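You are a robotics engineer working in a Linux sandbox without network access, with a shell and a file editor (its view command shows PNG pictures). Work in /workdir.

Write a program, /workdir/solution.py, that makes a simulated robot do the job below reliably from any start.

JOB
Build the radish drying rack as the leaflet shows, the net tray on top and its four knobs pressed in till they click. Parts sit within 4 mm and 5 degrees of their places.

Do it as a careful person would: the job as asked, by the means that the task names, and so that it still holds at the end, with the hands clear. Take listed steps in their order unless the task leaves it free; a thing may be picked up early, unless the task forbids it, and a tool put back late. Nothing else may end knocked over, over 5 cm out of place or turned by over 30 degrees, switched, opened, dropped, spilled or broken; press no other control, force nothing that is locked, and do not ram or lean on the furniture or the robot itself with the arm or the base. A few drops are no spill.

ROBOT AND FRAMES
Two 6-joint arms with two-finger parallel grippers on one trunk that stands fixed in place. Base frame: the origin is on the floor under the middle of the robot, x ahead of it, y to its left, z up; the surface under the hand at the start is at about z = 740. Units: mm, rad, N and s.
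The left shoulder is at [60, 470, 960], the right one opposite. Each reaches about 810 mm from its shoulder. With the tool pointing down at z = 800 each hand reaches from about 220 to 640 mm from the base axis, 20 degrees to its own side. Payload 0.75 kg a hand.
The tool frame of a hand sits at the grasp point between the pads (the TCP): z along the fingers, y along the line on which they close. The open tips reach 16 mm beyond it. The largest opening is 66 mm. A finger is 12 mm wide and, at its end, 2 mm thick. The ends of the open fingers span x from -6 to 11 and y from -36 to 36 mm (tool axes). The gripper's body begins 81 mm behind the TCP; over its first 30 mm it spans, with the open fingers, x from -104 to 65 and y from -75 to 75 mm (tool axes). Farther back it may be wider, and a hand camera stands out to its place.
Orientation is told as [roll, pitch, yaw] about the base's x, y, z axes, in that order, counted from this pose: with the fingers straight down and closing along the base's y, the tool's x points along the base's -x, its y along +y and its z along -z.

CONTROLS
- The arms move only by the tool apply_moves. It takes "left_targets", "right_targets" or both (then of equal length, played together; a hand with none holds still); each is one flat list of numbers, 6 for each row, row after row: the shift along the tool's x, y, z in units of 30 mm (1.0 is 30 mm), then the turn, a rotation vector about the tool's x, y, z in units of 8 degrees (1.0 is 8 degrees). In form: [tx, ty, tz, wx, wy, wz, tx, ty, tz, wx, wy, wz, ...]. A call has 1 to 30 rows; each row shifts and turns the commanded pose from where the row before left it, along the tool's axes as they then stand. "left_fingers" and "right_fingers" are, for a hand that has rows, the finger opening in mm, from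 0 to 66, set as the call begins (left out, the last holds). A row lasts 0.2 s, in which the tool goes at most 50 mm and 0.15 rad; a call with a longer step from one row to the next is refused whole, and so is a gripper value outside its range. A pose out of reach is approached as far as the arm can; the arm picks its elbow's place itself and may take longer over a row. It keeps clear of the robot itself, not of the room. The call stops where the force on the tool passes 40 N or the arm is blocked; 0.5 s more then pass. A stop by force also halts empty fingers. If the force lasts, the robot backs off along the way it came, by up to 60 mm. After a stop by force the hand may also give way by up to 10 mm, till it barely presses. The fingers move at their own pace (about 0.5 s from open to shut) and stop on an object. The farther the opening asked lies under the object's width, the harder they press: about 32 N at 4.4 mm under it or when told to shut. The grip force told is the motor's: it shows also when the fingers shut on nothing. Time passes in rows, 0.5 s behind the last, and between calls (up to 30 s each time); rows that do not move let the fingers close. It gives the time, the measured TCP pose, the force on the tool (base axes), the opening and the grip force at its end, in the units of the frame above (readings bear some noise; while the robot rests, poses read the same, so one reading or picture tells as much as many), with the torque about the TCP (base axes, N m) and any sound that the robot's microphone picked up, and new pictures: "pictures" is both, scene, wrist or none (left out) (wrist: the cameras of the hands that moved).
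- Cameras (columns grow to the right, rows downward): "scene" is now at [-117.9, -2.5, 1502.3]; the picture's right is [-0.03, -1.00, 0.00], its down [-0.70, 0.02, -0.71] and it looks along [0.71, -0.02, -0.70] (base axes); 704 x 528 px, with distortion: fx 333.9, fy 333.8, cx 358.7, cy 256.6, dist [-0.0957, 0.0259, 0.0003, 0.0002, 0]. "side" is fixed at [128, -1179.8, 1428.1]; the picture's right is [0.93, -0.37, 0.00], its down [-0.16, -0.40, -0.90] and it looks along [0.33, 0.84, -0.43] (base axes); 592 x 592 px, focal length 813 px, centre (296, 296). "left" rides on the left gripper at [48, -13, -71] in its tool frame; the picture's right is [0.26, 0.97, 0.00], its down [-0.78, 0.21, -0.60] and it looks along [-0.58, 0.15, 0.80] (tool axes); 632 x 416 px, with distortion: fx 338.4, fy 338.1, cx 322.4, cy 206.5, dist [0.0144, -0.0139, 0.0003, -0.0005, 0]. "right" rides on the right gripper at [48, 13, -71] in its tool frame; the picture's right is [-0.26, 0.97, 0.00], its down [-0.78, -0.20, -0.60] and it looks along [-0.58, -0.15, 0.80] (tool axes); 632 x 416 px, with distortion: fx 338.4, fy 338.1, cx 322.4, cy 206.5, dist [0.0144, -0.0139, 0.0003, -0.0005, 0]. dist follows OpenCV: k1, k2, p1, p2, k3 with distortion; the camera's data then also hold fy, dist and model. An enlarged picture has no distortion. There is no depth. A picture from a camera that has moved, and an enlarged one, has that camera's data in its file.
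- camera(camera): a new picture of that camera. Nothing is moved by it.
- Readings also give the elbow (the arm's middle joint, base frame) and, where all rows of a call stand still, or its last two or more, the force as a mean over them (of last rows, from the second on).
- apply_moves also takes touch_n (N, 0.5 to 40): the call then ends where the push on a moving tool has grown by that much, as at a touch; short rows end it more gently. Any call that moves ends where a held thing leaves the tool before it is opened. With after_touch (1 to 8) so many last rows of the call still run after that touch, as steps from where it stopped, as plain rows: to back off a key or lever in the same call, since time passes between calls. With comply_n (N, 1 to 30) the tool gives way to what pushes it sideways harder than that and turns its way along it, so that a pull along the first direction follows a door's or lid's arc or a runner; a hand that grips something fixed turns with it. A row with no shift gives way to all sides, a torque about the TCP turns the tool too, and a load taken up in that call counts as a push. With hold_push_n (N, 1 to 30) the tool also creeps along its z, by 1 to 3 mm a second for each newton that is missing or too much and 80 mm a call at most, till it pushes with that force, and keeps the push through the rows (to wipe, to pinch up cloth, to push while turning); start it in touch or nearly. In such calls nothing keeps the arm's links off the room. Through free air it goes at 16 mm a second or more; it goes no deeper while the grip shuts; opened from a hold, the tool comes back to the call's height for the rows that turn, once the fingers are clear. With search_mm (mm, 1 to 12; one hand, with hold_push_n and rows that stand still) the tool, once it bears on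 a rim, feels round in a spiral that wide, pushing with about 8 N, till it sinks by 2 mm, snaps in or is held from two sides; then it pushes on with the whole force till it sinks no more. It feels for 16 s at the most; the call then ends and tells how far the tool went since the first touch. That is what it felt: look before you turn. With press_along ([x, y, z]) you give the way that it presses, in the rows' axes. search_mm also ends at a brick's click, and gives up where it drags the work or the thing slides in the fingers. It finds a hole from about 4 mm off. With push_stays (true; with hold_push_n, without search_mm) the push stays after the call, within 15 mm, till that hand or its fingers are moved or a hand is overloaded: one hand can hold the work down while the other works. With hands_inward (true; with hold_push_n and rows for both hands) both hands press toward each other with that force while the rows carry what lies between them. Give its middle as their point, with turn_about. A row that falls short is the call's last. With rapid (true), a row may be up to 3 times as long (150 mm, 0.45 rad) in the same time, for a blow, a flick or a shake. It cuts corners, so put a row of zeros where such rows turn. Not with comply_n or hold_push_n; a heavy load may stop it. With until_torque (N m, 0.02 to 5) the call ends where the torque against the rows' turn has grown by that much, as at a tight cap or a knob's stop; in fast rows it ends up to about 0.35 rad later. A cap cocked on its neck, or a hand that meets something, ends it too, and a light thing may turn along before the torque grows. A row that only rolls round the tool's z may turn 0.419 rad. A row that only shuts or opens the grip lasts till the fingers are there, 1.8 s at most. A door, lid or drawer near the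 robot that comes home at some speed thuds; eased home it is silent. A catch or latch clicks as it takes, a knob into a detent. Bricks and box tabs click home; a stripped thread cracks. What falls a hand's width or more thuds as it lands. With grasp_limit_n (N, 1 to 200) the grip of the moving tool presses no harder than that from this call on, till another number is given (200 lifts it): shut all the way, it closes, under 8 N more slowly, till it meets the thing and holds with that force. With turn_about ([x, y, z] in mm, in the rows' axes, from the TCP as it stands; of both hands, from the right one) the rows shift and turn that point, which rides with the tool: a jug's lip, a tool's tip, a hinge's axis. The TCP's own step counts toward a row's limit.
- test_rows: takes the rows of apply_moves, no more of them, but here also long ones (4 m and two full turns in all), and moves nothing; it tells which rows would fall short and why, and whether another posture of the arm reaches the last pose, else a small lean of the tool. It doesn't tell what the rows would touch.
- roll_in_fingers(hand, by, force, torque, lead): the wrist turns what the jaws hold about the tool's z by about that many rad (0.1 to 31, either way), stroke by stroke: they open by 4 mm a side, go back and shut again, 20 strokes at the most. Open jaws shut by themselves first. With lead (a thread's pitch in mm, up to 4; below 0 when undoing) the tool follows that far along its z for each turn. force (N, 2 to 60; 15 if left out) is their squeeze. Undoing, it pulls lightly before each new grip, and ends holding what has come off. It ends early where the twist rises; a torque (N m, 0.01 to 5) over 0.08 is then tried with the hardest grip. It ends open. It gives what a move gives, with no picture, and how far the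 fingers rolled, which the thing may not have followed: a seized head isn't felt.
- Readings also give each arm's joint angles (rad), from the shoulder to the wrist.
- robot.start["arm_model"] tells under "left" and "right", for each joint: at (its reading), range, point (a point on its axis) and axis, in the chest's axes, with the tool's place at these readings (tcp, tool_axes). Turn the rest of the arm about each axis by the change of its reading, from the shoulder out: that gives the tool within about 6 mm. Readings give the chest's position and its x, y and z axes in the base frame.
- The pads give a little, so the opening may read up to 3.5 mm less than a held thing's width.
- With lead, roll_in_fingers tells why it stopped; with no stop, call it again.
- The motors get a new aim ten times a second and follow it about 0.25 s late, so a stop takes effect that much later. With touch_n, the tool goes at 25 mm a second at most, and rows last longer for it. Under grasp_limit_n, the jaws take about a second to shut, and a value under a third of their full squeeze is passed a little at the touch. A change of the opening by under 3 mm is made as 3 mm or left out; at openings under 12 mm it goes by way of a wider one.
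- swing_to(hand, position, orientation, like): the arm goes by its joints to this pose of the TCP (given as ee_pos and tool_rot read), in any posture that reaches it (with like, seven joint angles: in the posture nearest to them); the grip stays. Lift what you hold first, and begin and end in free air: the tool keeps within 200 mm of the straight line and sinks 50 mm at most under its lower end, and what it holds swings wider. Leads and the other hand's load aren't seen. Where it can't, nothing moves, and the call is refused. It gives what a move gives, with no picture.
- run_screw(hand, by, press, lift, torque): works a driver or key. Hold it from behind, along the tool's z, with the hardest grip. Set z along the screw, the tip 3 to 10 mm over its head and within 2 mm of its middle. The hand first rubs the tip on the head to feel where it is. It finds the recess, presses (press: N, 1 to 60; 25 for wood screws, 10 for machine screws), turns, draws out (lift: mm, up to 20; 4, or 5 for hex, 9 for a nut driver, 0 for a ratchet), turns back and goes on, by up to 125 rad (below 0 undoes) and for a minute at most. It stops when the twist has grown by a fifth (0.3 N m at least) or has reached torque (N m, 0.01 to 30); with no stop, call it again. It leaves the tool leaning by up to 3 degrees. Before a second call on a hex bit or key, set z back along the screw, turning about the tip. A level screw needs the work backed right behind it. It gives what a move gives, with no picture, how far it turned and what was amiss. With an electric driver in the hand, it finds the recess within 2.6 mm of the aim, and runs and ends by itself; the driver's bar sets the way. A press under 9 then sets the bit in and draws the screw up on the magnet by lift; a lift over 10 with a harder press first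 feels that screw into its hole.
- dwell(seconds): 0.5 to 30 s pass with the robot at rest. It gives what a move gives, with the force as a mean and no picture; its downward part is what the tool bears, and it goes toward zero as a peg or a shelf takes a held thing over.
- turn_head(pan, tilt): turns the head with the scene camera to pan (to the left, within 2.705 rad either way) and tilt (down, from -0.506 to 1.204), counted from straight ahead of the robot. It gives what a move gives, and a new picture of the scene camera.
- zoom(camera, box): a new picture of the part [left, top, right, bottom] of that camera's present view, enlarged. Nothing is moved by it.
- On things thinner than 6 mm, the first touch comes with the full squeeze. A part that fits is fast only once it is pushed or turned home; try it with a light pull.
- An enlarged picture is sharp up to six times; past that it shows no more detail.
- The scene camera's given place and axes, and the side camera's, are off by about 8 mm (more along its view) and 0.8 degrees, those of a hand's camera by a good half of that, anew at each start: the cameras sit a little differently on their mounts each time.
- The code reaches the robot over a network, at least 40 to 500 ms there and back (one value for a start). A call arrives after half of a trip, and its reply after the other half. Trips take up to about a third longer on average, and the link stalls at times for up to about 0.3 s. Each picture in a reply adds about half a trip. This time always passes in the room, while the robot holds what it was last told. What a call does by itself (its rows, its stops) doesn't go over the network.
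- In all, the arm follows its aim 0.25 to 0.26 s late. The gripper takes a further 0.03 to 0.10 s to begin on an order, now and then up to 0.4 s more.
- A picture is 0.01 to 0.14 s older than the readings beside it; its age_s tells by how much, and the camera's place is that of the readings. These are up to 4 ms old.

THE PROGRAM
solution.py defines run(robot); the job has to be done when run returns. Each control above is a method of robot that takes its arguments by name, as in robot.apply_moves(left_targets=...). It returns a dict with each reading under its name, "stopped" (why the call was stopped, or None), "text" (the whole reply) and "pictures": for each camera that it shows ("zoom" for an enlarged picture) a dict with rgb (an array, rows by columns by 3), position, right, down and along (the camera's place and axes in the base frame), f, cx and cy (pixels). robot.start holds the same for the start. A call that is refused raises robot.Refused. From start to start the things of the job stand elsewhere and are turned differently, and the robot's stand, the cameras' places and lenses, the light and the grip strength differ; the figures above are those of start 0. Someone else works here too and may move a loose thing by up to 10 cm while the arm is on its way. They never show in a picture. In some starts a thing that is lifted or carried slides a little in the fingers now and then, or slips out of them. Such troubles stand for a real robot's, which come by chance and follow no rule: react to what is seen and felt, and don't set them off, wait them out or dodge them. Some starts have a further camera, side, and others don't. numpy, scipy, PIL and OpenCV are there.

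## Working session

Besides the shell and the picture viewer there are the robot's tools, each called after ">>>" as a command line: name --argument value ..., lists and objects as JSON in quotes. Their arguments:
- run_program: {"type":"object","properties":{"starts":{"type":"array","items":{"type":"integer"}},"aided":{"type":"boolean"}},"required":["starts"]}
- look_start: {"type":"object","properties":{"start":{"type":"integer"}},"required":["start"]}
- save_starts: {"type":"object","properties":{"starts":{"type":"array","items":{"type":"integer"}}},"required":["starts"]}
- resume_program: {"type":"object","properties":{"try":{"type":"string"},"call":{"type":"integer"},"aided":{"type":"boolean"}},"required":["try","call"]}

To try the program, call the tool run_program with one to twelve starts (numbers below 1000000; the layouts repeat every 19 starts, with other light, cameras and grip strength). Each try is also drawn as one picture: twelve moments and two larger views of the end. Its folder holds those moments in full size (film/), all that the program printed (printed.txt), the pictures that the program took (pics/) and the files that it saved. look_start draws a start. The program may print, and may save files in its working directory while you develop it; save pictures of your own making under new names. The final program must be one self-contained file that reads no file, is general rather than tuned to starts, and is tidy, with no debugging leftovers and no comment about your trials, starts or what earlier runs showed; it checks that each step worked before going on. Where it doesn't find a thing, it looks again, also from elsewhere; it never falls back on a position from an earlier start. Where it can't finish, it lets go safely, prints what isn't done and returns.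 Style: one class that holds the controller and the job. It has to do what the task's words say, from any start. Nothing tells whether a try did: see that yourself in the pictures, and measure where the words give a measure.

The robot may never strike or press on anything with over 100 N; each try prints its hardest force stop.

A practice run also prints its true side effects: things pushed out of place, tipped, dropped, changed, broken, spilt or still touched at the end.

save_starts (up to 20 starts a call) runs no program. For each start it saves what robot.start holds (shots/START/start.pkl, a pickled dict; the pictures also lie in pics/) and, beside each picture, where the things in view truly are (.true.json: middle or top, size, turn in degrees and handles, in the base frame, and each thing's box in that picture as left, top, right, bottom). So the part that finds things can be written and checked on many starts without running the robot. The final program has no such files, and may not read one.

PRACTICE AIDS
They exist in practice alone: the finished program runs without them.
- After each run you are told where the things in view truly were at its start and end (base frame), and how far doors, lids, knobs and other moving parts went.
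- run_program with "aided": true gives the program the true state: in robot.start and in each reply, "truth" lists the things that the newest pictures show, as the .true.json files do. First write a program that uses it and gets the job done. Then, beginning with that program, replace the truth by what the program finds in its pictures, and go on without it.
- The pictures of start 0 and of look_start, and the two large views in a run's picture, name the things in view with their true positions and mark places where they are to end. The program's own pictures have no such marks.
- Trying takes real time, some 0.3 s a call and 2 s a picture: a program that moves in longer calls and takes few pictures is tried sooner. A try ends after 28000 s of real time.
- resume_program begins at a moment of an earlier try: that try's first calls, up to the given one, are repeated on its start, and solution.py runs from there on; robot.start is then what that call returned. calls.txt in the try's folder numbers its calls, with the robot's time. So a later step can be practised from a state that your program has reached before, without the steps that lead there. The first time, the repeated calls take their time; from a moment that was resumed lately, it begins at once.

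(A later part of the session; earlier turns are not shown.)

```bash
cd /workdir; cat src/c_vision.py dev/vis.py dev/base.py
```

```text
# ---------------------------------------------------------------- pictures

TINT = np.array([[1 / 6, 1 / 6, 1 / 6], [1, -1, 0], [0, 1, -1]], np.float32)


def tint(rgb):
    """Log brightness and two log colour ratios: steps in these hardly depend on the light."""
    return np.log(np.asarray(rgb, np.float32) + 8) @ TINT.T


def make_view(picture, camera):
    """A picture without distortion, with its lens, taken from the node camera."""
    f, cx, cy = picture["f"], picture["cx"] - 0.5, picture["cy"] - 0.5
    rgb = np.ascontiguousarray(picture["rgb"])
    lens = np.array([[f, 0, cx], [0, f, cy], [0, 0, 1]])
    if picture.get("dist") is not None:
        raw = np.array([[f, 0, cx], [0, picture.get("fy", f), cy], [0, 0, 1]])
        rgb = cv2.undistort(rgb, raw, np.asarray(picture["dist"], float), None, lens)
    rgb = cv2.GaussianBlur(rgb.astype(np.float32), (0, 0), 0.6)
    return SimpleNamespace(rgb=rgb, f=f, centre=np.array([cx, cy]), camera=camera,
                           size=np.array(rgb.shape[1::-1]))


def camera_pose(picture):
    axes = np.column_stack([picture["right"], picture["down"], picture["along"]])
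    return pose(picture["position"], Rotation.from_matrix(axes).as_matrix())


def project(view, points):
    """Pixels of points in the base frame; what lies behind the camera falls far outside."""
    local = carry(inverse(world(view.camera)), points)
    pixels = view.centre + view.f * local[..., :2] / np.maximum(local[..., 2:], 1e-3)
    return np.where(local[..., 2:] > 5, pixels, -1e4)


def sight_rays(view, pixels):
    local = np.c_[(pixels - view.centre) / view.f, np.ones(len(pixels))]
    return unit(local @ world(view.camera)[:3, :3].T)


def inside(view, pixels, margin=3):
    return np.all((pixels > margin) & (pixels < view.size - 1 - margin), axis=-1)


def sample(image, pixels):
    """Values of an image at a two-dimensional array of pixels."""
    return cv2.remap(image, pixels.astype(np.float32), None, cv2.INTER_LINEAR,
                     borderMode=cv2.BORDER_REPLICATE)


def visible_edges(view, things, wanted, pitch=6):
    """For each wanted thing, the edge points that should show in a view and the step across each."""
    eye = world(view.camera)[:3, 3]
    found = []
    for thing in wanted:
        T = world(thing)
        points, tangents = outline(thing.shape, carry(inverse(T), eye), pitch / view.f)
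        pixels = project(view, carry(T, points))
        keep = inside(view, pixels)
        if keep.any():
            along = unit(project(view, carry(T, (points + 0.1 * tangents)[keep])) - pixels[keep])
            found.append((thing, points[keep], pixels[keep], along[:, ::-1] * (1, -1),
                          np.linalg.norm(carry(T, points[keep]) - eye, axis=1)))
    if not found:
        return []
    pixels, across, distance = (np.concatenate([f[k] for f in found]) for k in (2, 3, 4))
    clear = cast(things, eye, sight_rays(view, pixels))[0] > distance - 1.0
    sides = np.concatenate([pixels[clear] + k * across[clear] for k in (-1.6, 1.6, -0.4, 0.4)])
    _, material, normal, _ = cast(things, eye, sight_rays(view, sides))
    looks = tint(COLOURS[material] * (0.62 + 0.38 * normal[:, 2:].clip(0, 1))).reshape(4, -1, 3)
    steps = np.zeros((len(pixels), 3), np.float32)
    step = looks[1] - looks[0]
    alone = np.linalg.norm(looks[3] - looks[2] - step, axis=1) < 0.1 + 0.25 * np.linalg.norm(step, axis=1)
    plain = (material.reshape(4, -1)[0] == BAMBOO) & (material.reshape(4, -1)[1] == BAMBOO)
    steps[clear] = step * (alone & ~plain)[:, None]
    groups, first = [], 0
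    for thing, points, _, normals, _ in found:
        step = steps[first:first + len(points)]
        first += len(points)
        keep = np.linalg.norm(step, axis=1) > 0.16
        if keep.any():
            groups.append(SimpleNamespace(view=view, thing=thing, points=points[keep],
                                          across=normals[keep], step=step[keep]))
    return groups


def edge_pixels(group):
    return project(group.view, carry(world(group.thing), group.points))


def find_edges(group, reach):
    """Looks across each edge for its step, up to reach pixels off; sets where, and how surely."""
    pixels, count = edge_pixels(group), len(group.points)
    offsets = np.arange(-reach - 3, reach + 4)
    along = group.across[:, None, ::-1] * (1, -1)
    line = pixels[:, None] + offsets[:, None] * group.across[:, None]
    profile = sum(sample(group.view.rgb, line + k * along) for k in (-1.5, 0, 1.5)) / 3
    looks, size = tint(profile), np.linalg.norm(group.step, axis=1)[:, None]
    change = (looks[:, 4:] + looks[:, 3:-1] - looks[:, 1:-3] - looks[:, :-4]) / 2
    match = np.einsum("nsc,nc->ns", change, group.step) / size
    score = match * (match / np.maximum(np.linalg.norm(change, axis=2), 1e-6)).clip(0) ** 2 / size
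    peak = (score[:, 1:-1] >= score[:, :-2]) & (score[:, 1:-1] >= score[:, 2:])
    score = np.minimum(score[:, 1:-1] * peak, 0.7) / 0.7
    best = (score * (1 - 0.5 * np.abs(offsets[3:-3]) / (reach + 1))).argmax(1)
    every = np.arange(count)
    window = profile[every[:, None], best[:, None] + np.arange(7)]
    slope = np.einsum("nsc,nc->ns", np.diff(window, axis=1), window[:, 5] - window[:, 1])
    slope = (slope - 0.3 * slope[:, 1:5].max(1, keepdims=True)).clip(0) * (0, 1, 1, 1, 1, 0)
    offset = offsets[best + 3] + slope @ (np.arange(6) - 2.5) / np.maximum(slope.sum(1), 1e-6)
    group.found = pixels + offset[:, None] * group.across
    group.weight = np.where(score[every, best] > 0.25, score[every, best], 0) * inside(group.view, group.found)


def edge_motion(group, nodes):
    """How the edge pixels move with a small twist of each node: points x 2 x 6 per node."""
    camera = world(group.view.camera)
    points = carry(world(group.thing), group.points)
    x, y, z = carry(inverse(camera), points).T
    lens = np.stack([np.c_[1 / z, 0 * z, -x / z ** 2], np.c_[0 * z, 1 / z, -y / z ** 2]], 1)
    lens = group.view.f * lens @ camera[:3, :3].T
    motion = np.zeros((len(points), 2, 6 * len(nodes)))
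    for k, node in enumerate(nodes):
        sign = (any(node is n for n in lineage(group.thing))
                - any(node is n for n in lineage(group.view.camera)))
        if sign:
            T = world(node)
            shift = sign * lens @ T[:3, :3]
            motion[:, :, 6 * k:6 * k + 3] = shift
            motion[:, :, 6 * k + 3:6 * k + 6] = np.cross(carry(inverse(T), points)[:, None], shift)
    return motion


def edge_gaps(group):
    return np.einsum("nc,nc->n", group.found - edge_pixels(group), group.across)


def likely_steps(groups, nodes, sigma, count=3):
    """Searches the nodes' doubt for the twists that lay the most edges on steps in the pictures."""
    skip = max(1, sum(len(g.points) for g in groups) // 250)
    motion = np.concatenate([edge_motion(g, nodes)[::skip] for g in groups]) * sigma
    _, strength, ways = np.linalg.svd(motion.reshape(-1, len(sigma)), full_matrices=False)
    strength = strength[:3] / np.sqrt(len(motion))
    if strength[0] < 2:
        return [np.zeros(len(sigma))]
    cell = max(2.5, (np.prod(np.maximum(5 * strength, 2.5)) / 6000) ** (1 / 3))
    axes = [np.arange(-int(2.6 * s / cell), int(2.6 * s / cell) + 1) * cell / max(s, 1e-6) for s in strength]
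    grid = np.array(list(itertools.product(*axes)))
    grid = grid[np.linalg.norm(grid, axis=1) < 3.0]
    shifts = np.einsum("nck,gk->ngc", motion @ ways[:3].T, grid)
    score, first, blurred = np.zeros(len(grid)), 0, {}
    for g in groups:
        if id(g.view) not in blurred:
            blurred[id(g.view)] = tint(cv2.GaussianBlur(g.view.rgb, (0, 0), cell / 2.5))
        pixels, step, across = edge_pixels(g)[::skip], g.step[::skip], g.across[::skip, None]
        at = pixels[:, None] + shifts[first:first + len(pixels)]
        first += len(pixels)
        change = (sample(blurred[id(g.view)], at + cell * across)
                  - sample(blurred[id(g.view)], at - cell * across))
        size = np.linalg.norm(step, axis=1)[:, None]
        match = np.einsum("ngc,nc->ng", change, step) / size
        score += (match / np.maximum(0.6 * size, np.linalg.norm(change, axis=2))).clip(0).__pow__(2).sum(0)
    score *= 1 - 0.02 * (grid ** 2).sum(1)
    steps = []
    while len(steps) < count and score.max() > 0:
        best = score.argmax()
        steps.append(grid[best] @ ways[:3] * sigma)
        apart = np.linalg.norm((grid - grid[best]) * strength, axis=1) > 3 * cell
        score = score * apart * (score > 0.75 * score[best])
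    return steps or [np.zeros(len(sigma))]


def refine(groups, nodes, priors, sigma, reaches):
    """Draws the nodes' poses onto the edges found, with ever shorter reach."""
    information = np.eye(len(sigma))
    for reach in reaches:
        for group in groups:
            find_edges(group, reach)
        slopes = np.concatenate([np.einsum("nck,nc->nk", edge_motion(g, nodes), g.across) for g in groups])
        slopes *= sigma
        sure = np.concatenate([g.weight for g in groups])
        gaps = np.concatenate([edge_gaps(g) for g in groups])
        off = np.concatenate([untwist(inverse(prior) @ n.T) for n, prior in zip(nodes, priors)]) / sigma
        step = np.zeros(len(sigma))
        for scale in (0.6, 0.4, 0.3, 0.3):
            weight = sure / (1 + ((gaps - slopes @ step) / (scale * reach)) ** 2) ** 2 / (1 + reach / 2) ** 2
            information = slopes.T @ (weight[:, None] * slopes) + np.eye(len(sigma))
            step = np.linalg.solve(information, slopes.T @ (weight * gaps) - off)
        for k, node in enumerate(nodes):
            node.T = node.T @ twist((step * sigma)[6 * k:6 * k + 6])
    return np.sqrt(np.diag(np.linalg.inv(information))) * sigma


def agreement(groups, thing=None):
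    """The share of a thing's (or all) edge points that lie on edges found, and their number."""
    good = [(g.weight > 0) & (np.abs(edge_gaps(g)) < 1.3) for g in groups if thing is None or g.thing is thing]
    good = np.concatenate(good + [np.zeros(0, bool)])
    return (good.mean() if len(good) else 0.0), len(good)


def fit(views, things, free, wanted=None, search=True):
    """Moves the free nodes, pairs of node and spread, till the wanted things lie on the pictures.

    Gives the edges with what was found for them, and the doubt that is left for each node.
    """
    nodes, sigma = [node for node, _ in free], np.concatenate([s for _, s in free])
    priors = [node.T for node in nodes]

    def edges(pitch):
        return [g for v in views for g in visible_edges(v, things, things if wanted is None else wanted, pitch)]

    groups = edges(10)
    if not groups:
        return [], sigma.reshape(-1, 6)
    results = []
    for step in likely_steps(groups, nodes, sigma) if search else [0 * sigma]:
        for k, node in enumerate(nodes):
            node.T = priors[k] @ twist(step[6 * k:6 * k + 6])
        refine(groups, nodes, priors, sigma, (10, 7, 4, 3))
        results.append((agreement(groups)[0], [node.T for node in nodes]))
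    for node, T in zip(nodes, max(results, key=lambda result: result[0])[1]):
        node.T = T
    groups = edges(6)
    if not groups:
        return [], sigma.reshape(-1, 6)
    return groups, refine(groups, nodes, priors, sigma, (5, 3, 2, 2)).reshape(-1, 6)


import itertools,time,sys,json,glob,pickle
from types import SimpleNamespace
import numpy as np,cv2
from scipy.spatial import ConvexHull
from scipy.spatial.transform import Rotation
TABLE_Z=740.
for f in ('a_geometry','b_shapes','c_vision'): exec(open(f'/workdir/src/{f}.py').read())
np.set_printoptions(precision=2,suppress=True,linewidth=170)
G=dict(sx=110,sy=68,R=13.42,H=31.8,rc=7.7,rh=6.15,ch=1.3,wt=4,w0=4.1,w1=27.1,fz=7.7,nz=7.7,sp=17.63,sw=5.9,sz0=2.75,sz1=7.6,
  pr=9.47,pl=58,gr=5.9,gl=11.8,gc=1.2,bx=142,by=20,bh=16,bp=48,br=6.43,kr=11.65,kl=19.15,k0=10.9,k1=9.05,ka=3.6,kb=14.15)
def tray(kind,g=G):
    g=SimpleNamespace(**g)
    prof=[(0,0,BROWN),(g.R,0,BROWN),(g.R,g.H,BROWN),(g.rc,g.H,BROWN),(g.rh,g.H-g.ch,HOLE),(g.rh,g.H-13,HOLE),(0,g.H-13,HOLE)]
    bands=[b for x in (-g.sx,g.sx) for y in (-g.sy,g.sy) for b in lathe(prof,x,y)]
    walls=[block((-g.sx+9,g.sx-9),(y-g.wt,y+g.wt),(g.w0,g.w1),BAMBOO) for y in (-g.sy,g.sy)]+[block((x-g.wt,x+g.wt),(-g.sy+9,g.sy-9),(g.w0,g.w1),BAMBOO) for x in (-g.sx,g.sx)]
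    if kind=='slatted': fl=[block((k*g.sp-g.sw,k*g.sp+g.sw),(-g.sy+g.wt,g.sy-g.wt),(g.sz1-max(.3,g.sz0),g.sz1),BAMBOO) for k in range(-5,6)]
    else: fl=[block((-g.sx+g.wt,g.sx-g.wt),(-g.sy+g.wt,g.sy-g.wt),(4,g.fz if kind=='drip' else g.nz),METAL if kind=='drip' else NET)]
    return shape(bands,walls+fl)
def post(g=G):
    g=SimpleNamespace(**g);h=g.pl/2
    pr=[(0,-h-g.gl),(g.gr-g.gc,-h-g.gl),(g.gr,-h-g.gl+g.gc),(g.gr,-h),(g.pr,-h),(g.pr,h),(g.gr,h),(g.gr,h+g.gl-g.gc),(g.gr-g.gc,h+g.gl),(0,h+g.gl)]
    return shape(lathe([(r,z,BAMBOO) for r,z in pr]))
def knob(g=G):
    g=SimpleNamespace(**g)
    return shape(lathe([(0,-g.gl,BAMBOO),(g.gr-g.gc,-g.gl,BAMBOO),(g.gr,g.gc-g.gl,BAMBOO),(g.gr,0,RED),(g.k0,0,RED),(g.kr,g.ka,RED),(g.kr,g.kb,RED),(g.k1,g.kl,RED),(0,g.kl,RED)]))
def board(g=G):
    g=SimpleNamespace(**g)
    return shape([b for k in range(6) for b in lathe([(g.br,g.bh+.05,HOLE),(0,g.bh+.05,HOLE)],(k-2.5)*g.bp,0)],[block((-g.bx,g.bx),(-g.by,g.by),(0,g.bh),BOARD)])
def truth_things(T):
    out=[];seen=set()
    for t in T:
        c=np.array(t['centre']);a=np.radians(t['yaw']);n=t['name']
        if (n,tuple(c)) in seen: continue
        seen.add((n,tuple(c)))
        if 'tray' in n: k=n.split()[0];out.append(frame(pose(c-[0,0,16],about_z(a)),shape=tray(k),kind=k))
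        elif 'knob' in n:
            R=about_z(a)@about_y(-np.pi/2);out.append(frame(pose(c-4.5*R[:,2],R),shape=knob(),kind='knob'))
    P=np.array(sorted({tuple(t['centre']) for t in T if 'post' in t['name']}));dy=[o for o in out if o.kind=='drip'][0].T[1,3]
    for side in (P[P[:,1]>dy],P[P[:,1]<dy]):
        d=unit(side[-1]-side[0]);c=side.mean(0)-48*d
        b=frame(pose([c[0],c[1],740],about_z(bearing(d))),shape=board(),kind='board');out.append(b)
        for k in range(2,6): out.append(frame(pose([(k-2.5)*48,0,45]),b,post(),kind='post'))
    return out
def draw(view,groups,scale=2):
    im=cv2.resize(view.rgb.clip(0,255).astype(np.uint8),None,fx=scale,fy=scale,interpolation=cv2.INTER_CUBIC)
    for g in groups:
        if g.view is not view: continue
        ok=(g.weight>0)&(np.abs(edge_gaps(g))<1.3) if hasattr(g,'weight') else np.ones(len(g.points),bool)
        for p,o in zip(edge_pixels(g),ok):
            cv2.circle(im,tuple(int(x) for x in np.round(((p+.5)*scale-.5)*16)),16 if scale<3 else 24,(0,255,0) if o else (255,0,255),-1,cv2.LINE_AA,4)
    return im
MOUNT={'left':twist([48,-12.7,-70,-0.544,-0.4181,1.2642]),'right':twist([48,12.7,-70,-0.4479,-0.5822,1.7592])}
F=dict(x0=-1.15,x1=8.76,zt=14.9,t=2.0,xn=21.5,xo=20.07,xf=-21.03,yi=5.46,yo=26.3,zb=-41)
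def finger(s,f=F):
    f=SimpleNamespace(**f)
    c=[(x,s*y,f.zt) for x in (f.x0,f.x1) for y in (0,f.t)]+[(f.xn,s*f.yi,f.zb),(f.xo,s*f.yo,f.zb),(f.xf,s*f.yi,f.zb),(f.xf+1,s*f.yo,f.zb)]
    k=[(x,s*y,z) for x,z in ((20,-38),(29,-47),(33,-55),(30,-66),(-22,-41),(-30,-66)) for y in (2,30)]
    return shape([],[hull(c,DARK)],[hull(k,DARK)])
def hand_frames(T,M,w,f=F):
    hand=frame(T);cam=frame(M.copy(),hand)
    return hand,cam,[frame(pose([0,s*w/2,0]),hand,finger(s,f),kind='finger',s=s) for s in (-1,1)]

def geo_opt(views,th,free,keys,setg,iters=8,reaches=None,verbose=True):
    from scipy.spatial import cKDTree
    nodes=[n for n,_ in free];sigma=np.concatenate([s for _,s in free]);pri=[n.T for n in nodes]
    for it in range(iters):
        reach=(reaches or [8,6,5,4,3,3,2,2,2,2,2,2])[it];setg()
        gs=[g for v in views for g in visible_edges(v,th+v.fing,getattr(v,'wanted',th),6)]
        for g in gs: find_edges(g,reach)
        A=np.concatenate([np.einsum('nck,nc->nk',edge_motion(g,nodes),g.across) for g in gs])*sigma
        cols=[]
        for k in keys:
            G[k]+=.02;setg();c=[]
            for g in gs:
                T=world(g.thing);p,t=outline(g.thing.shape,carry(inverse(T),world(g.view.camera)[:3,3]),6/g.view.f)
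                d,i=cKDTree(p).query(g.points);c.append(np.where(d<.15,((project(g.view,carry(T,p[i]))-edge_pixels(g))*g.across).sum(1)/.02,0))
            cols.append(np.concatenate(c));G[k]-=.02
        setg();A=np.c_[A,np.array(cols).T*.7];b=np.concatenate([edge_gaps(g) for g in gs]);w0=np.concatenate([g.weight for g in gs])
        off=np.r_[np.concatenate([untwist(inverse(p)@n.T) for n,p in zip(nodes,pri)])/sigma,np.zeros(len(keys))];x=np.zeros(A.shape[1])
        for _ in range(5):
            w=w0/(1+((b-A@x)/(.35*reach))**2)**2/2;Hh=A.T@(w[:,None]*A)+np.eye(len(x));x=np.linalg.solve(Hh,A.T@(w*b)-off)
        for k,n in enumerate(nodes): n.T=n.T@twist((x[:len(sigma)]*sigma)[6*k:6*k+6])
        for k,d in zip(keys,x[len(sigma):]): G[k]+=.7*d
        if it in (0,iters//2,iters-1): print(it,'%.3f med %.2f'%((np.abs(b)<1.3)[w0>0].mean(),np.median(np.abs(b[w0>0]))),{k:round(float(G[k]),2) for k in keys},flush=True)
    setg()
import numpy as np, pickle, time
from scipy.spatial.transform import Rotation as Rot
R0=np.diag([-1.,1,-1])
def pose(p,R):
    T=np.eye(4);T[:3,:3]=R;T[:3,3]=p;return T
def rpy(r,p,y): return Rot.from_euler('xyz',np.radians([r,p,y])).as_matrix()@R0
def read(r,h): return pose(r[h+'_ee_pos'],Rot.from_euler('xyz',r[h+'_tool_rot']).as_matrix()@R0)
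def rows(A,B,step=30,ang=0.12,n=None):
    d=B[:3,3]-A[:3,3]; w=Rot.from_matrix(A[:3,:3].T@B[:3,:3]).as_rotvec()
    n=n or max(1,int(np.ceil(max(np.linalg.norm(d)/step,np.linalg.norm(w)/ang))))
    out=[];R=A[:3,:3];dR=Rot.from_rotvec(w/n).as_matrix()
    for i in range(n):
        out+=list(R.T@d/n/30)+list(np.degrees(w/n)/8);R=R@dR
    return [float(x) for x in out]
def diff(A,B):
    return np.round(B[:3,3]-A[:3,3],1),np.round(np.degrees(Rot.from_matrix(B[:3,:3]@A[:3,:3].T).as_rotvec()),2)
class Log:
    def __init__(s,robot): s.robot=robot;s.log=[('start',{},robot.start)];s.start=robot.start;s.Refused=robot.Refused;s.last=robot.start
    def __getattr__(s,n):
        def f(**k):
            r=getattr(s.robot,n)(**k);s.log.append((n,k,r))
            if 'left_ee_pos' in r: s.last=r
            return r
        return f
    def save(s): pickle.dump(s.log,open('log.pkl','wb'))
def rz(a): c,s=np.cos(a),np.sin(a);return np.array([[c,-s,0],[s,c,0],[0,0,1]])
def ry(a): c,s=np.cos(a),np.sin(a);return np.array([[c,0,s],[0,1,0],[-s,0,c]])
L1,L2,L3,OFF=305.86,300.,199.8,0.196
SH={'left':np.array([60,470,960.]),'right':np.array([60,-470,960.])}
SG={'left':np.array([-1,1,1,-1,1,-1]),'right':np.ones(6)}
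def joints(r,h): return np.delete(r[h+'_joint angles'],2)*SG[h]
def fk(h,q):
    b=q[1]+q[2];R=rz(q[0])@ry(b)@rz(q[3])@ry(q[4])@rz(q[5])
    w=SH[h]+rz(q[0])@np.array([L1*np.sin(q[1]+OFF)+L2*np.sin(b),0,L1*np.cos(q[1]+OFF)+L2*np.cos(b)])
    return pose(w+L3*R[:,2],R)
def wrap(a): return (a+np.pi)%(2*np.pi)-np.pi
def ik(h,T,near=None):
    w=T[:3,3]-L3*T[:3,2]-SH[h];a=np.arctan2(w[1],w[0]);r=np.hypot(*w[:2]);d=np.hypot(r,w[2])
    c=(L1**2+d*d-L2**2)/(2*L1*d)
    if c>1: return None
    al=np.arctan2(r,w[2])-np.arccos(c);b=np.arctan2(r-L1*np.sin(al),w[2]-L1*np.cos(al))
    M=(rz(a)@ry(b)).T@T[:3,:3]
    q5=np.arccos(np.clip(M[2,2],-1,1));q4=np.arctan2(M[1,2],M[0,2]);q6=np.arctan2(M[2,1],-M[2,0])
    s=[np.array([a,al-OFF,b-al+OFF,q4,q5,q6]),np.array([a,al-OFF,b-al+OFF,wrap(q4+np.pi),-q5,wrap(q6+np.pi)])]
    return s[0] if near is None else min(s,key=lambda q:np.abs(q-near).sum())
def rows_of(path):
    out=[]
    for A,B in zip(path,path[1:]):
        out+=list(A[:3,:3].T@(B[:3,3]-A[:3,3])/30)+list(np.degrees(Rot.from_matrix(A[:3,:3].T@B[:3,:3]).as_rotvec())/8)
    return [float(x) for x in out]
def aim(h,p,tilt,roll,side=0):
    """tool at p, tilted outward by tilt deg along radial(+side), rolled about own z"""
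    p=np.array(p,float);a=np.arctan2(*(p-SH[h])[1::-1])+np.radians(side)
    return pose(p,rz(a)@ry(np.pi-np.radians(tilt))@rz(np.radians(roll)))
class Arm:
    def __init__(s,rb,h): s.rb,s.h=rb,h; s.cmd=read(rb.start,h); s.q=ik(h,s.cmd,joints(rb.start,h))
    def send(s,path,**k):
        P=[s.cmd]+path
        for i in range(0,len(path),30):
            kw=dict(k) if i+30>=len(path) else {}
            r=s.rb.apply_moves(**{s.h+'_targets':rows_of(P[i:i+31])},**kw)
            if r['stopped'] or 'out of reach' in r['text']: print('!!',r['stopped'],[l for l in r['text'].split('\n') if 'reach' in l])
        s.cmd=path[-1];s.q=ik(s.h,s.cmd,s.q);return r
    def jmove(s,T,**k):
        q=ik(s.h,T);assert q is not None and np.abs(q[[3,5]]).max()<3.0 and q[4]<2.15,(q,T)
        n=1
        while True:
            P=[fk(s.h,s.q+(q-s.q)*i/n) for i in range(n+1)]
            R=np.reshape(rows_of(P),(-1,6))
            if np.linalg.norm(R[:,:3],axis=1).max()*30<40 and np.linalg.norm(R[:,3:],axis=1).max()*8<7.5: break
            n+=1
        return s.send(P[1:]+[P[-1]],**k)
    def line(s,T,step=25,**k):
        A=s.cmd;d=T[:3,3]-A[:3,3]; w=Rot.from_matrix(A[:3,:3].T@T[:3,:3]).as_rotvec()
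        n=max(1,int(np.ceil(max(np.linalg.norm(d)/step,np.linalg.norm(w)/0.12))))
        return s.send([pose(A[:3,3]+d*i/n,A[:3,:3]@Rot.from_rotvec(w*i/n).as_matrix()) for i in range(1,n+1)],**k)
def proj(p,X):
    d=np.array(X)-p['position'];return np.array([d@p['right']/(d@p['along'])*p['f']+p['cx'],d@p['down']/(d@p['along'])*p['f']+p['cy']])
```

```bash
cd /workdir; cat all.txt | head -80; cat dev/t7.py; cat solution.py | tail -60
```

```text
START 0 ['scene', 'right', 'left', 'side'] [422.7, 296.9, 1050.7] [284.4, -49.8, 1071.9] [-0.2, -0.0, 960.0] [-0.028, 0.778] [-117.9   -2.5 1502.3]
    bamboo post [500.0, -123.0, 785.0] [19.0, 19.0, 82.0] -81.0 0 [744.0, 826.0] 
    bamboo post [538.0, 327.0, 785.0] [19.0, 19.0, 82.0] -77.0 0 [744.0, 826.0] 
    bamboo post [548.0, -116.0, 785.0] [19.0, 19.0, 82.0] -81.0 0 [744.0, 826.0] 
    bamboo post [585.0, 338.0, 785.0] [19.0, 19.0, 82.0] -77.0 0 [744.0, 826.0] 
    bamboo post [595.0, -109.0, 785.0] [19.0, 19.0, 82.0] -81.0 0 [744.0, 826.0] 
    bamboo post [632.0, 348.0, 785.0] [19.0, 19.0, 82.0] -77.0 0 [744.0, 826.0] 
    bamboo post [643.0, -102.0, 785.0] [19.0, 19.0, 82.0] -81.0 0 [744.0, 826.0] 
    bamboo post [679.0, 359.0, 785.0] [19.0, 19.0, 82.0] -77.0 0 [744.0, 826.0] 
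    corner knob [313.0, -167.0, 752.0] [24.0, 24.0, 33.0] -12.0 90 [740.0, 764.0] 
    corner knob [377.0, 154.0, 752.0] [24.0, 24.0, 33.0] 60.0 90 [740.0, 764.0] 
    corner knob [388.0, 69.0, 752.0] [24.0, 24.0, 33.0] -1.0 90 [740.0, 764.0] 
    corner knob [396.0, 19.0, 752.0] [24.0, 24.0, 33.0] -104.0 90 [740.0, 764.0] 
    drip tray [574.0, 85.0, 756.0] [247.0, 163.0, 32.0] -15.0 0 [740.0, 772.0] 
    net tray [468.0, -360.0, 756.0] [247.0, 163.0, 32.0] 138.0 0 [740.0, 772.0] 
    peg board [561.0, 332.0, 748.0] [40.0, 284.0, 16.0] -77.0 0 [740.0, 756.0] 
    slatted tray [491.0, 512.0, 756.0] [247.0, 163.0, 32.0] 179.0 0 [740.0, 772.0] 
START 1 ['scene', 'right', 'left', 'side'] [354.4, 679.8, 1000.5] [305.5, -177.7, 1079.7] [-0.1, -0.0, 960.1] [-0.094, 0.761] [-117.3   -8.5 1503.9]
    bamboo post [486.0, -267.0, 785.0] [19.0, 19.0, 82.0] -90.0 0 [744.0, 826.0] 
    bamboo post [486.0, 127.0, 785.0] [19.0, 19.0, 82.0] -90.0 0 [744.0, 826.0] 
    bamboo post [534.0, -267.0, 785.0] [19.0, 19.0, 82.0] -90.0 0 [744.0, 826.0] 
    bamboo post [534.0, 127.0, 785.0] [19.0, 19.0, 82.0] -90.0 0 [744.0, 826.0] 
    bamboo post [582.0, -267.0, 785.0] [19.0, 19.0, 82.0] -90.0 0 [744.0, 826.0] 
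    bamboo post [582.0, 127.0, 785.0] [19.0, 19.0, 82.0] -90.0 0 [744.0, 826.0] 
    bamboo post [630.0, -267.0, 785.0] [19.0, 19.0, 82.0] -90.0 0 [744.0, 826.0] 
    bamboo post [630.0, 127.0, 785.0] [19.0, 19.0, 82.0] -90.0 0 [744.0, 826.0] 
    corner knob [365.0, -60.0, 752.0] [24.0, 24.0, 33.0] -105.0 90 [740.0, 764.0] 
    corner knob [426.0, -148.0, 752.0] [24.0, 24.0, 33.0] 107.0 90 [740.0, 764.0] 
    corner knob [443.0, 60.0, 752.0] [24.0, 24.0, 33.0] -88.0 90 [740.0, 764.0] 
    corner knob [461.0, -310.0, 752.0] [24.0, 24.0, 33.0] 130.0 90 [740.0, 764.0] 
    drip tray [592.0, -52.0, 756.0] [247.0, 163.0, 32.0] 73.0 0 [740.0, 772.0] 
    net tray [525.0, -505.0, 756.0] [247.0, 163.0, 32.0] -72.0 0 [740.0, 772.0] 
    peg board [510.0, -267.0, 748.0] [40.0, 284.0, 16.0] -90.0 0 [740.0, 756.0] 
    slatted tray [666.0, 328.0, 756.0] [247.0, 163.0, 32.0] 61.0 0 [740.0, 772.0] 
START 2 ['scene', 'right', 'left', 'side'] [331.6, 120.8, 1038.7] [316.9, -155.6, 1050.2] [0.0, -0.0, 960.0] [0.023, 0.806] [-119.5    2.1 1499.8]
    bamboo post [463.0, -217.0, 785.0] [19.0, 19.0, 82.0] -91.0 0 [744.0, 826.0] 
    bamboo post [511.0, -218.0, 785.0] [19.0, 19.0, 82.0] -91.0 0 [744.0, 826.0] 
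    bamboo post [550.0, 143.0, 785.0] [19.0, 19.0, 82.0] -81.0 0 [744.0, 826.0] 
    bamboo post [559.0, -218.0, 785.0] [19.0, 19.0, 82.0] -91.0 0 [744.0, 826.0] 
    bamboo post [597.0, 151.0, 785.0] [19.0, 19.0, 82.0] -81.0 0 [744.0, 826.0] 
    bamboo post [607.0, -219.0, 785.0] [19.0, 19.0, 82.0] -91.0 0 [744.0, 826.0] 
    bamboo post [645.0, 158.0, 785.0] [19.0, 19.0, 82.0] -81.0 0 [744.0, 826.0] 
    bamboo post [692.0, 166.0, 785.0] [19.0, 19.0, 82.0] -81.0 0 [744.0, 826.0] 
    corner knob [316.0, -134.0, 752.0] [24.0, 24.0, 33.0] 140.0 90 [740.0, 764.0] 
    corner knob [336.0, 101.0, 752.0] [24.0, 24.0, 33.0] 123.0 90 [740.0, 764.0] 
    corner knob [392.0, 162.0, 752.0] [24.0, 24.0, 33.0] 158.0 90 [740.0, 764.0] 
    corner knob [407.0, 244.0, 752.0] [24.0, 24.0, 33.0] -27.0 90 [740.0, 764.0] 
    drip tray [487.0, -50.0, 756.0] [247.0, 163.0, 32.0] -85.0 0 [740.0, 772.0] 
    net tray [515.0, -419.0, 756.0] [247.0, 163.0, 32.0] 132.0 0 [740.0, 772.0] 
    peg board [487.0, -218.0, 748.0] [40.0, 284.0, 16.0] -91.0 0 [740.0, 756.0] 
    slatted tray [485.0, 441.0, 756.0] [247.0, 163.0, 32.0] -134.0 0 [740.0, 772.0] 
START 3 ['scene', 'right', 'left', 'side'] [419.4, 237.6, 985.4] [281.5, -64.2, 1047.0] [-0.0, -0.1, 960.1] [-0.253, 1.023] [-135.6  -18.5 1482.3]
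    bamboo post [377.0, 260.0, 785.0] [19.0, 19.0, 82.0] -101.0 0 [744.0, 826.0] 
    bamboo post [424.0, 251.0, 785.0] [19.0, 19.0, 82.0] -101.0 0 [744.0, 826.0] 
    bamboo post [468.0, -137.0, 785.0] [19.0, 19.0, 82.0] -93.0 0 [744.0, 826.0] 
    bamboo post [471.0, 241.0, 785.0] [19.0, 19.0, 82.0] -101.0 0 [744.0, 826.0] 
    bamboo post [516.0, -140.0, 785.0] [19.0, 19.0, 82.0] -93.0 0 [744.0, 826.0] 
    bamboo post [518.0, 232.0, 785.0] [19.0, 19.0, 82.0] -101.0 0 [744.0, 826.0] 
    bamboo post [564.0, -142.0, 785.0] [19.0, 19.0, 82.0] -93.0 0 [744.0, 826.0] 
    bamboo post [612.0, -145.0, 785.0] [19.0, 19.0, 82.0] -93.0 0 [744.0, 826.0] 
    corner knob [288.0, -74.0, 752.0] [24.0, 24.0, 33.0] -129.0 90 [740.0, 764.0] 
    corner knob [367.0, -79.0, 752.0] [24.0, 24.0, 33.0] -89.0 90 [740.0, 764.0] 
    corner knob [514.0, -57.0, 752.0] [24.0, 24.0, 33.0] -160.0 90 [740.0, 764.0] 
    corner knob [690.0, 209.0, 752.0] [24.0, 24.0, 33.0] -28.0 90 [740.0, 764.0] 
    drip tray [469.0, 99.0, 756.0] [247.0, 163.0, 32.0] 6.0 0 [740.0, 772.0] 
    net tray [492.0, -373.0, 756.0] [247.0, 163.0, 32.0] 33.0 0 [740.0, 772.0] 
    peg board [400.0, 255.0, 748.0] [40.0, 284.0, 16.0] -101.0 0 [740.0, 756.0] 
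    slatted tray [549.0, 465.0, 756.0] [247.0, 163.0, 32.0] -86.0 0 [740.0, 772.0] 
START 4 ['scene', 'right', 'left', 'side'] [335.0, 111.8, 1013.4] [329.7, -713.4, 1056.4] [-0.1, 0.1, 960.0] [-0.164, 0.908] [-126.5  -13.2 1491.2]
    bamboo post [498.0, 272.0, 785.0] [19.0, 19.0, 82.0] -92.0 0 [744.0, 826.0] 
    bamboo post [528.0, -178.0, 785.0] [19.0, 19.0, 82.0] -95.0 0 [744.0, 826.0] 
    bamboo post [546.0, 270.0, 785.0] [19.0, 19.0, 82.0] -92.0 0 [744.0, 826.0] 
    bamboo post [576.0, -182.0, 785.0] [19.0, 19.0, 82.0] -95.0 0 [744.0, 826.0] 
    bamboo post [594.0, 268.0, 785.0] [19.0, 19.0, 82.0] -92.0 0 [744.0, 826.0] 
    bamboo post [624.0, -186.0, 785.0] [19.0, 19.0, 82.0] -95.0 0 [744.0, 826.0] 
    bamboo post [642.0, 267.0, 785.0] [19.0, 19.0, 82.0] -92.0 0 [744.0, 826.0] 
    bamboo post [672.0, -190.0, 785.0] [19.0, 19.0, 82.0] -95.0 0 [744.0, 826.0] 
    corner knob [334.0, -58.0, 752.0] [24.0, 24.0, 33.0] -57.0 90 [740.0, 764.0] 
    corner knob [383.0, -283.0, 752.0] [24.0, 24.0, 33.0] 149.0 90 [740.0, 764.0] 
    corner knob [414.0, 180.0, 752.0] [24.0, 24.0, 33.0] -51.0 90 [740.0, 764.0] 
import sys; sys.path.insert(0,'dev')
from vis import *
import base
from scipy.optimize import least_squares
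D=pickle.load(open('my/err2.pkl','rb'))
for h in ('left','right'):
    d=[x for x in D if x[0]==h and x[5][0,:3].max()<1.5]
    def model(x,Tr,q,use):
        q0=base.ik(h,Tr,q);dq=x[:6].copy()
        if 'gain' in use: dq+=x[18:24]*(q0-[0,.3,1.6,0,1,0])
        if 'sag' in use:
            b=q0[1]+q0[2];w=Tr[:3,2];r=np.array([np.cos(q0[0]),np.sin(q0[0]),0])
            t5=w@r;t3=np.sin(b)+.3*t5;t2=np.sin(q0[1]+.2)+.6*t3
            dq+=np.array([0,x[24]*t2,x[25]*t3,0,x[26]*t5,0])
        T=base.fk(h,q0+dq)
        if 'tool' in use: T=T@twist(x[6:12])
        if 'base' in use: B=pose(base.SH[h]);T=B@twist(x[12:18])@inverse(B)@T
        return T
    sig=np.r_[np.ones(6)*.05,spread(10,3),spread(15,2),np.ones(6)*.02,np.ones(3)*.02]
    for use in ([],['tool'],['base'],['tool','base'],['tool','base','sag'],['tool','base','gain'],['tool','base','gain','sag']):
        def res(x): return np.concatenate([untwist(inverse(model(x*sig,Tr,q,use))@Tt)/spread(1,.3) for _,Tr,Tt,q,_,_ in d]+[x])
        s=least_squares(res,np.zeros(27));r=s.fun[:-27].reshape(-1,6)*[1,1,1,.3,.3,.3];x=s.x*sig
        print(h,use,'rms',np.sqrt((r**2).mean(0)),'max',np.abs(r).max(0).round(1))
        if len(use) in (2,4): print('   dq',np.degrees(x[:6]),'tool',x[6:9],np.degrees(x[9:12]),'base',x[12:15],np.degrees(x[15:18]),'gain%',x[18:24]*100,'sag',np.degrees(x[24:]))
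        s.cmd=path[-1];s.q=ik(s.h,s.cmd,s.q);return r
    def jmove(s,T,**k):
        q=ik(s.h,T);assert q is not None and np.abs(q[[3,5]]).max()<3.0 and q[4]<2.15,(q,T)
        n=1
        while True:
            P=[fk(s.h,s.q+(q-s.q)*i/n) for i in range(n+1)]
            R=np.reshape(rows_of(P),(-1,6))
            if np.linalg.norm(R[:,:3],axis=1).max()*30<40 and np.linalg.norm(R[:,3:],axis=1).max()*8<7.5: break
            n+=1
        return s.send(P[1:]+[P[-1]],**k)
    def line(s,T,step=25,**k):
        A=s.cmd;d=T[:3,3]-A[:3,3]; w=Rot.from_matrix(A[:3,:3].T@T[:3,:3]).as_rotvec()
        n=max(1,int(np.ceil(max(np.linalg.norm(d)/step,np.linalg.norm(w)/0.12))))
        return s.send([pose(A[:3,3]+d*i/n,A[:3,:3]@Rot.from_rotvec(w*i/n).as_matrix()) for i in range(1,n+1)],**k)
def proj(p,X):
    d=np.array(X)-p['position'];return np.array([d@p['right']/(d@p['along'])*p['f']+p['cx'],d@p['down']/(d@p['along'])*p['f']+p['cy']])
def run(robot):
    rb=Log(robot)
    try: go(rb)
    finally: rb.save()
def go(rb):
    T=rb.start['truth']
    A={h:Arm(rb,h) for h in SH}
    for h,s in (('left',1),('right',-1)): A[h].jmove(aim(h,[330,s*640,1060],0,0))
    r=rb.turn_head(pan=0,tilt=0.85); sc=r['pictures']['scene']; T=r['truth']
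    if isinstance(T,dict): T=T['things']
    g=lambda n:[np.array(t['centre']) for t in T if t['name']==n]
    for c in g('drip tray')+g('slatted tray')+g('net tray')+[g('bamboo post')[2],g('bamboo post')[3],[380,0,750]]:
        u,v=proj(sc,c); rb.zoom(camera='scene',box=[int(u-80),int(v-60),int(u+80),int(v+60)])
    D=g('drip tray')[0]
    for h,s,n in (('left',1,'slatted tray'),('right',-1,'net tray')):
        C=g(n)[0];a=A[h]
        rad=lambda X:(X-SH[h])*[1,1,0]/np.linalg.norm((X-SH[h])[:2])
        def see(p,tilt,roll,side=0,zoom=False):
            P=aim(h,p,tilt,roll,side)
            q=ik(h,P)
            if q is None or not 0.15<q[4]<2.1 or abs(q[[3,5]]).max()>2.95: print('skip',p,tilt);return
            a.jmove(P,pictures='wrist')
            if zoom: rb.zoom(camera=h,box=[158,20,474,228])
        up=np.array([0,0,1.])
        see(C-60*rad(C)+170*up,0,0,zoom=True)
        see(C-40*rad(C)+120*up,0,0,zoom=True)
        see(C+170*up,0,90);see(C+170*up,0,-90);see(C+30*rad(C)+170*up,0,160);see(C+30*rad(C)+170*up,20,160);see(C+170*up,40,160,zoom=True)
        see(C+170*up,30,90);see(C+170*up,30,-90)
        see(C-110*rad(C)+140*up,20,0);see(C-140*rad(C)+100*up,35,0);see(C+170*up,-25,0,zoom=True)
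        see(C-60*rad(C)+170*up,25,0,90);see(C-60*rad(C)+170*up,25,0,-90)
        see(C-60*rad(C)+300*up,0,0)
        see(D-150*rad(D)+220*up,0,0);see(D-130*rad(D)+160*up,0,0,zoom=True);see(D-140*rad(D)+150*up,25,0);see(D-40*rad(D)+160*up,30,160);see(D-40*rad(D)+160*up,30,90)
        see(C-60*rad(C)+170*up,0,0)
        see([330,s*480,800],0,0)
        for w in (66,50,35,20,8,0):
            a.line(a.cmd,**{h+'_fingers':w});a.line(a.cmd);rb.zoom(camera=h,box=[0,0,632,416])
            if w in (66,20): rb.zoom(camera=h,box=[126,80,506,330])
        a.line(a.cmd,**{h+'_fingers':66})
        if h=='right':
            see([400,-480,900],0,0)
            for k in (0,90):
                see([400,-480,900],0,k)
                u,v=proj(rb.start['pictures']['side'],[400,-480,960]);rb.zoom(camera='side',box=[int(max(0,u-130)),int(v-130),int(max(0,u-130)+260),int(v+130)])
        a.jmove(aim(h,[330,s*640,1060],0,0))
```

View /workdir/start0/pics/000_scene.png

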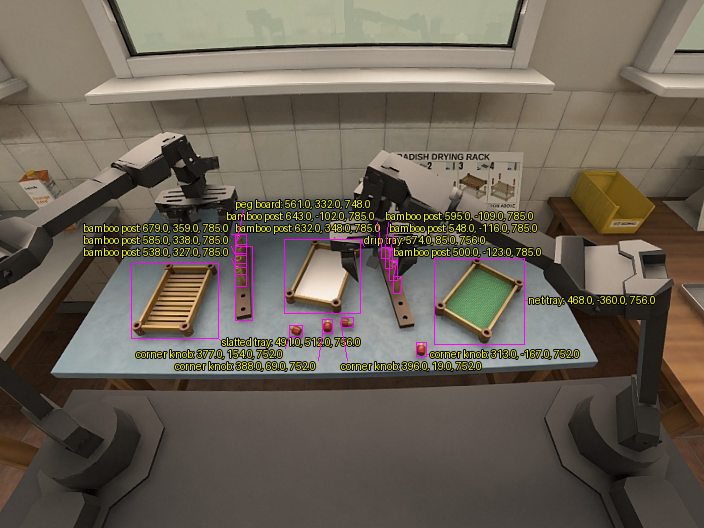

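View /workdir/start0/pics/000_side.png

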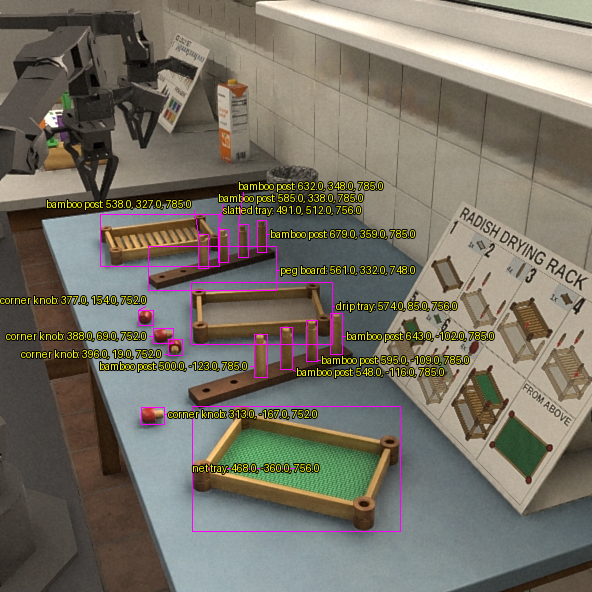

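```bash
cd /workdir; cat dev/ld.py; python -c "
import pickle,numpy as np,cv2
L=pickle.load(open('runs/005_start2/log.pkl','rb'))
ims=[]
for n,k,r in L:
    if n=='zoom' and k['camera']=='side': ims.append(r['pictures']['zoom']['rgb']); print(r['pictures']['zoom']['rgb'].shape,r['pictures']['zoom']['f'])
    if n=='zoom' and k['camera']=='scene': print(k,r['pictures']['zoom']['rgb'].shape,r['pictures']['zoom']['f'])
print([ (k,r['pictures']['zoom']['rgb'].shape) for n,k,r in L if n=='zoom' and k['camera']=='left'][-3:])
cv2.imwrite('my/g.png',np.hstack(ims)[:,:,::-1])
r=L[3][2];print(r['text']);print([ (k,type(v).__name__) for k,v in r.items()]);print({k:v for k,v in r['pictures']['scene'].items() if k!='rgb'})
print(L[5][2]['text']);print(L[12][2]['text'])
"; sed -n 1,12p runs/005_start2/calls.txt | cut -c1-200
```

```text
import pickle,numpy as np,cv2
def pics(run):
    L=pickle.load(open(f'runs/{run}/log.pkl','rb'));out=[];last=None
    for i,(n,k,r) in enumerate(L):
        if 'left_ee_pos' in r: last=r
        for c,p in (r.get('pictures') or {}).items():
            out.append(dict(i=i,cam=k['camera'] if c=='zoom' else c,zoom=c=='zoom',p=p,r=last,k=k))
    return L,out
def mont(ims,n,path,scale=1):
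    h=max(i.shape[0] for i in ims);w=max(i.shape[1] for i in ims)
    ims=[np.pad(i,((0,h-i.shape[0]),(0,w-i.shape[1]),(0,0))) for i in ims]
    while len(ims)%n: ims.append(ims[0]*0)
    m=np.vstack([np.hstack(ims[i:i+n]) for i in range(0,len(ims),n)])
    if scale!=1: m=cv2.resize(m,None,fx=scale,fy=scale,interpolation=cv2.INTER_AREA if scale<1 else cv2.INTER_CUBIC)
    cv2.imwrite(path,m[...,::-1])
{'camera': 'scene', 'box': [300, 209, 460, 329]} (525, 704, 3) 1806.4
{'camera': 'scene', 'box': [87, 210, 247, 330]} (525, 704, 3) 1715.0
{'camera': 'scene', 'box': [457, 200, 617, 320]} (525, 704, 3) 1732.6
{'camera': 'scene', 'box': [216, 167, 376, 287]} (525, 704, 3) 1794.2
{'camera': 'scene', 'box': [374, 193, 534, 313]} (525, 704, 3) 1787.5
{'camera': 'scene', 'box': [279, 250, 439, 370]} (525, 704, 3) 1802.3
[({'camera': 'left', 'box': [126, 80, 506, 330]}, (415, 632, 3)), ({'camera': 'left', 'box': [0, 0, 632, 416]}, (415, 632, 3)), ({'camera': 'left', 'box': [0, 0, 632, 416]}, (415, 632, 3))]
1 4.3 s apply_moves
2 8.3 s apply_moves
3 9.6 s turn_head
4 9.8 s zoom
5 10.1 s zoom
6 10.3 s zoom
7 10.6 s zoom
8 10.9 s zoom
9 11.1 s zoom
10 13.5 s apply_moves
11 13.8 s zoom
12 15.1 s apply_movesTraceback (most recent call last):
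  File "<string>", line 9, in <module>
    cv2.imwrite('my/g.png',np.hstack(ims)[:,:,::-1])
                           ~~~~~~~~~^^^^^
    return _nx.concatenate(arrs, 1, dtype=dtype, casting=casting)
           ~~~~~~~~~~~~~~~^^^^^^^^^^^^^^^^^^^^^^^^^^^^^^^^^^^^^^^
ValueError: need at least one array to concatenate
```

```bash
cd /workdir; python -c "
import pickle,numpy as np,cv2
L=pickle.load(open('runs/005_start2/log.pkl','rb'))
r=L[3][2];print(r['text'][:1500]);print([ (k,type(v).__name__) for k,v in r.items()]);print({k:v for k,v in r['pictures']['scene'].items() if k!='rgb'})
print(L[5][2]['text'][:600]);print(L[12][2]['text'][:300])
"; ls my | head -50; ls runs/005_start2 runs/005_start2/film; python -c "
import cv2,glob
for f in sorted(glob.glob('/workdir/runs/005_start2/film/*'))[:2]: print(f,cv2.imread(f).shape)"
```

```text
t: 9.6
left_ee_pos: [330.4, 640.1, 1052.9]
left_tool_rot: [-0.021, 0.021, 0.555]
left_ft_force: [2.1, 1.2, 0.8]
left_torque: [-0.01, 0.06, 0.0]
left_gripper_width: 66.1
left_gripper_force: 0.0
left_joint angles: [-0.574, -0.117, 0.0, 1.73, 0.019, 1.552, -0.019]
left_elbow: [79.9, 483.0, 1265.1]
right_ee_pos: [330.7, -641.9, 1053.8]
right_tool_rot: [0.017, 0.019, -0.564]
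right_ft_force: [3.2, -1.5, 1.7]
right_torque: [0.05, 0.05, 0.0]
right_gripper_width: 66.1
right_gripper_force: 0.0
right_joint angles: [-0.576, -0.115, 0.0, 1.724, 0.017, 1.552, -0.014]
right_elbow: [80.8, -484.0, 1265.0]
chest position: [0.0, -0.0, 960.0]
chest axes: [[1.0, 0.0, 0.0], [0.0, 1.0, 0.0], [0.0, 0.0, 1.0]]
head pan, tilt: [0.002, 0.85]
[('stopped', 'NoneType'), ('text', 'str'), ('t', 'float'), ('left_ee_pos', 'list'), ('left_tool_rot', 'list'), ('left_ft_force', 'list'), ('left_torque', 'list'), ('left_gripper_width', 'float'), ('left_gripper_force', 'float'), ('left_joint angles', 'list'), ('left_elbow', 'list'), ('right_ee_pos', 'list'), ('right_tool_rot', 'list'), ('right_ft_force', 'list'), ('right_torque', 'list'), ('right_gripper_width', 'float'), ('right_gripper_force', 'float'), ('right_joint angles', 'list'), ('right_elbow', 'list'), ('chest position', 'list'), ('chest axes', 'list'), ('head pan, tilt', 'list'), ('truth', 'list'), ('pictures', 'dict')]
{'position': array([-1.219e+02,  1.000e-01,  1.496e+03]), 'right': array([ 0.0012, -1.    ,  0.    ]), 'down': array([-0.7515, -0.0009, -0.6597]), 'along': array([ 0.6597,  0.0008, -0.7515]), 'f': 416.5, 'cx': 358.7, 'cy': 256.6, 'fy': 416.4, 'dist': array([-0.0957,  0.0259,  0.0003,  0.0002,  0.    ]), 'model': 'radial', 'age_s': 0.057}
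4.12 times; it has an f, cx and cy of its own
t: 15.1
left_ee_pos: [445.0, 441.9, 877.5]
left_tool_rot: [-0.014, 0.0, -0.07]
left_ft_force: [-0.3, -0.2, 0.8]
left_torque: [0.03, 0.07, -0.02]
left_gripper_width: 66.1
left_gripper_force: 0.1
left_joint angles: [0.065, 0.25, 0.0, 1.88, 0.017, 1.014, -0.014]
left_elbow: [192.0, 461.0, 1236.0]
right
a.png
b.png
c.png
err2.pkl
mont0.png
mont1.png
mount2.pkl
views2.pkl
runs/005_start2:
calls.txt
film
film.png
log.pkl
pics
printed.txt
solution.py

runs/005_start2/film:
00_0s.png
01_10s.png
02_32s.png
03_46s.png
04_62s.png
05_86s.png
06_97s.png
07_120s.png
08_135s.png
09_157s.png
10_188s.png
11_198s.png
/workdir/runs/005_start2/film/00_0s.png (400, 640, 3)
/workdir/runs/005_start2/film/01_10s.png (400, 640, 3)
```

```bash
cd /workdir; python -c "
import cv2,numpy as np
a=cv2.imread('shots/0/pics/000_side.png')[0:220,0:220]
import glob
b=[cv2.imread(f) for f in sorted(glob.glob('shots/*/pics/*side.png'))]
print(len(b))
im=np.hstack([cv2.resize(x[0:300,:][:, :],None,fx=1,fy=1) for x in (b[6],b[7])]);im2=np.hstack([x[0:300] for x in (b[14],b[15])])
cv2.imwrite('my/g.png',np.vstack([im,im2]))"
```

```text
19
```

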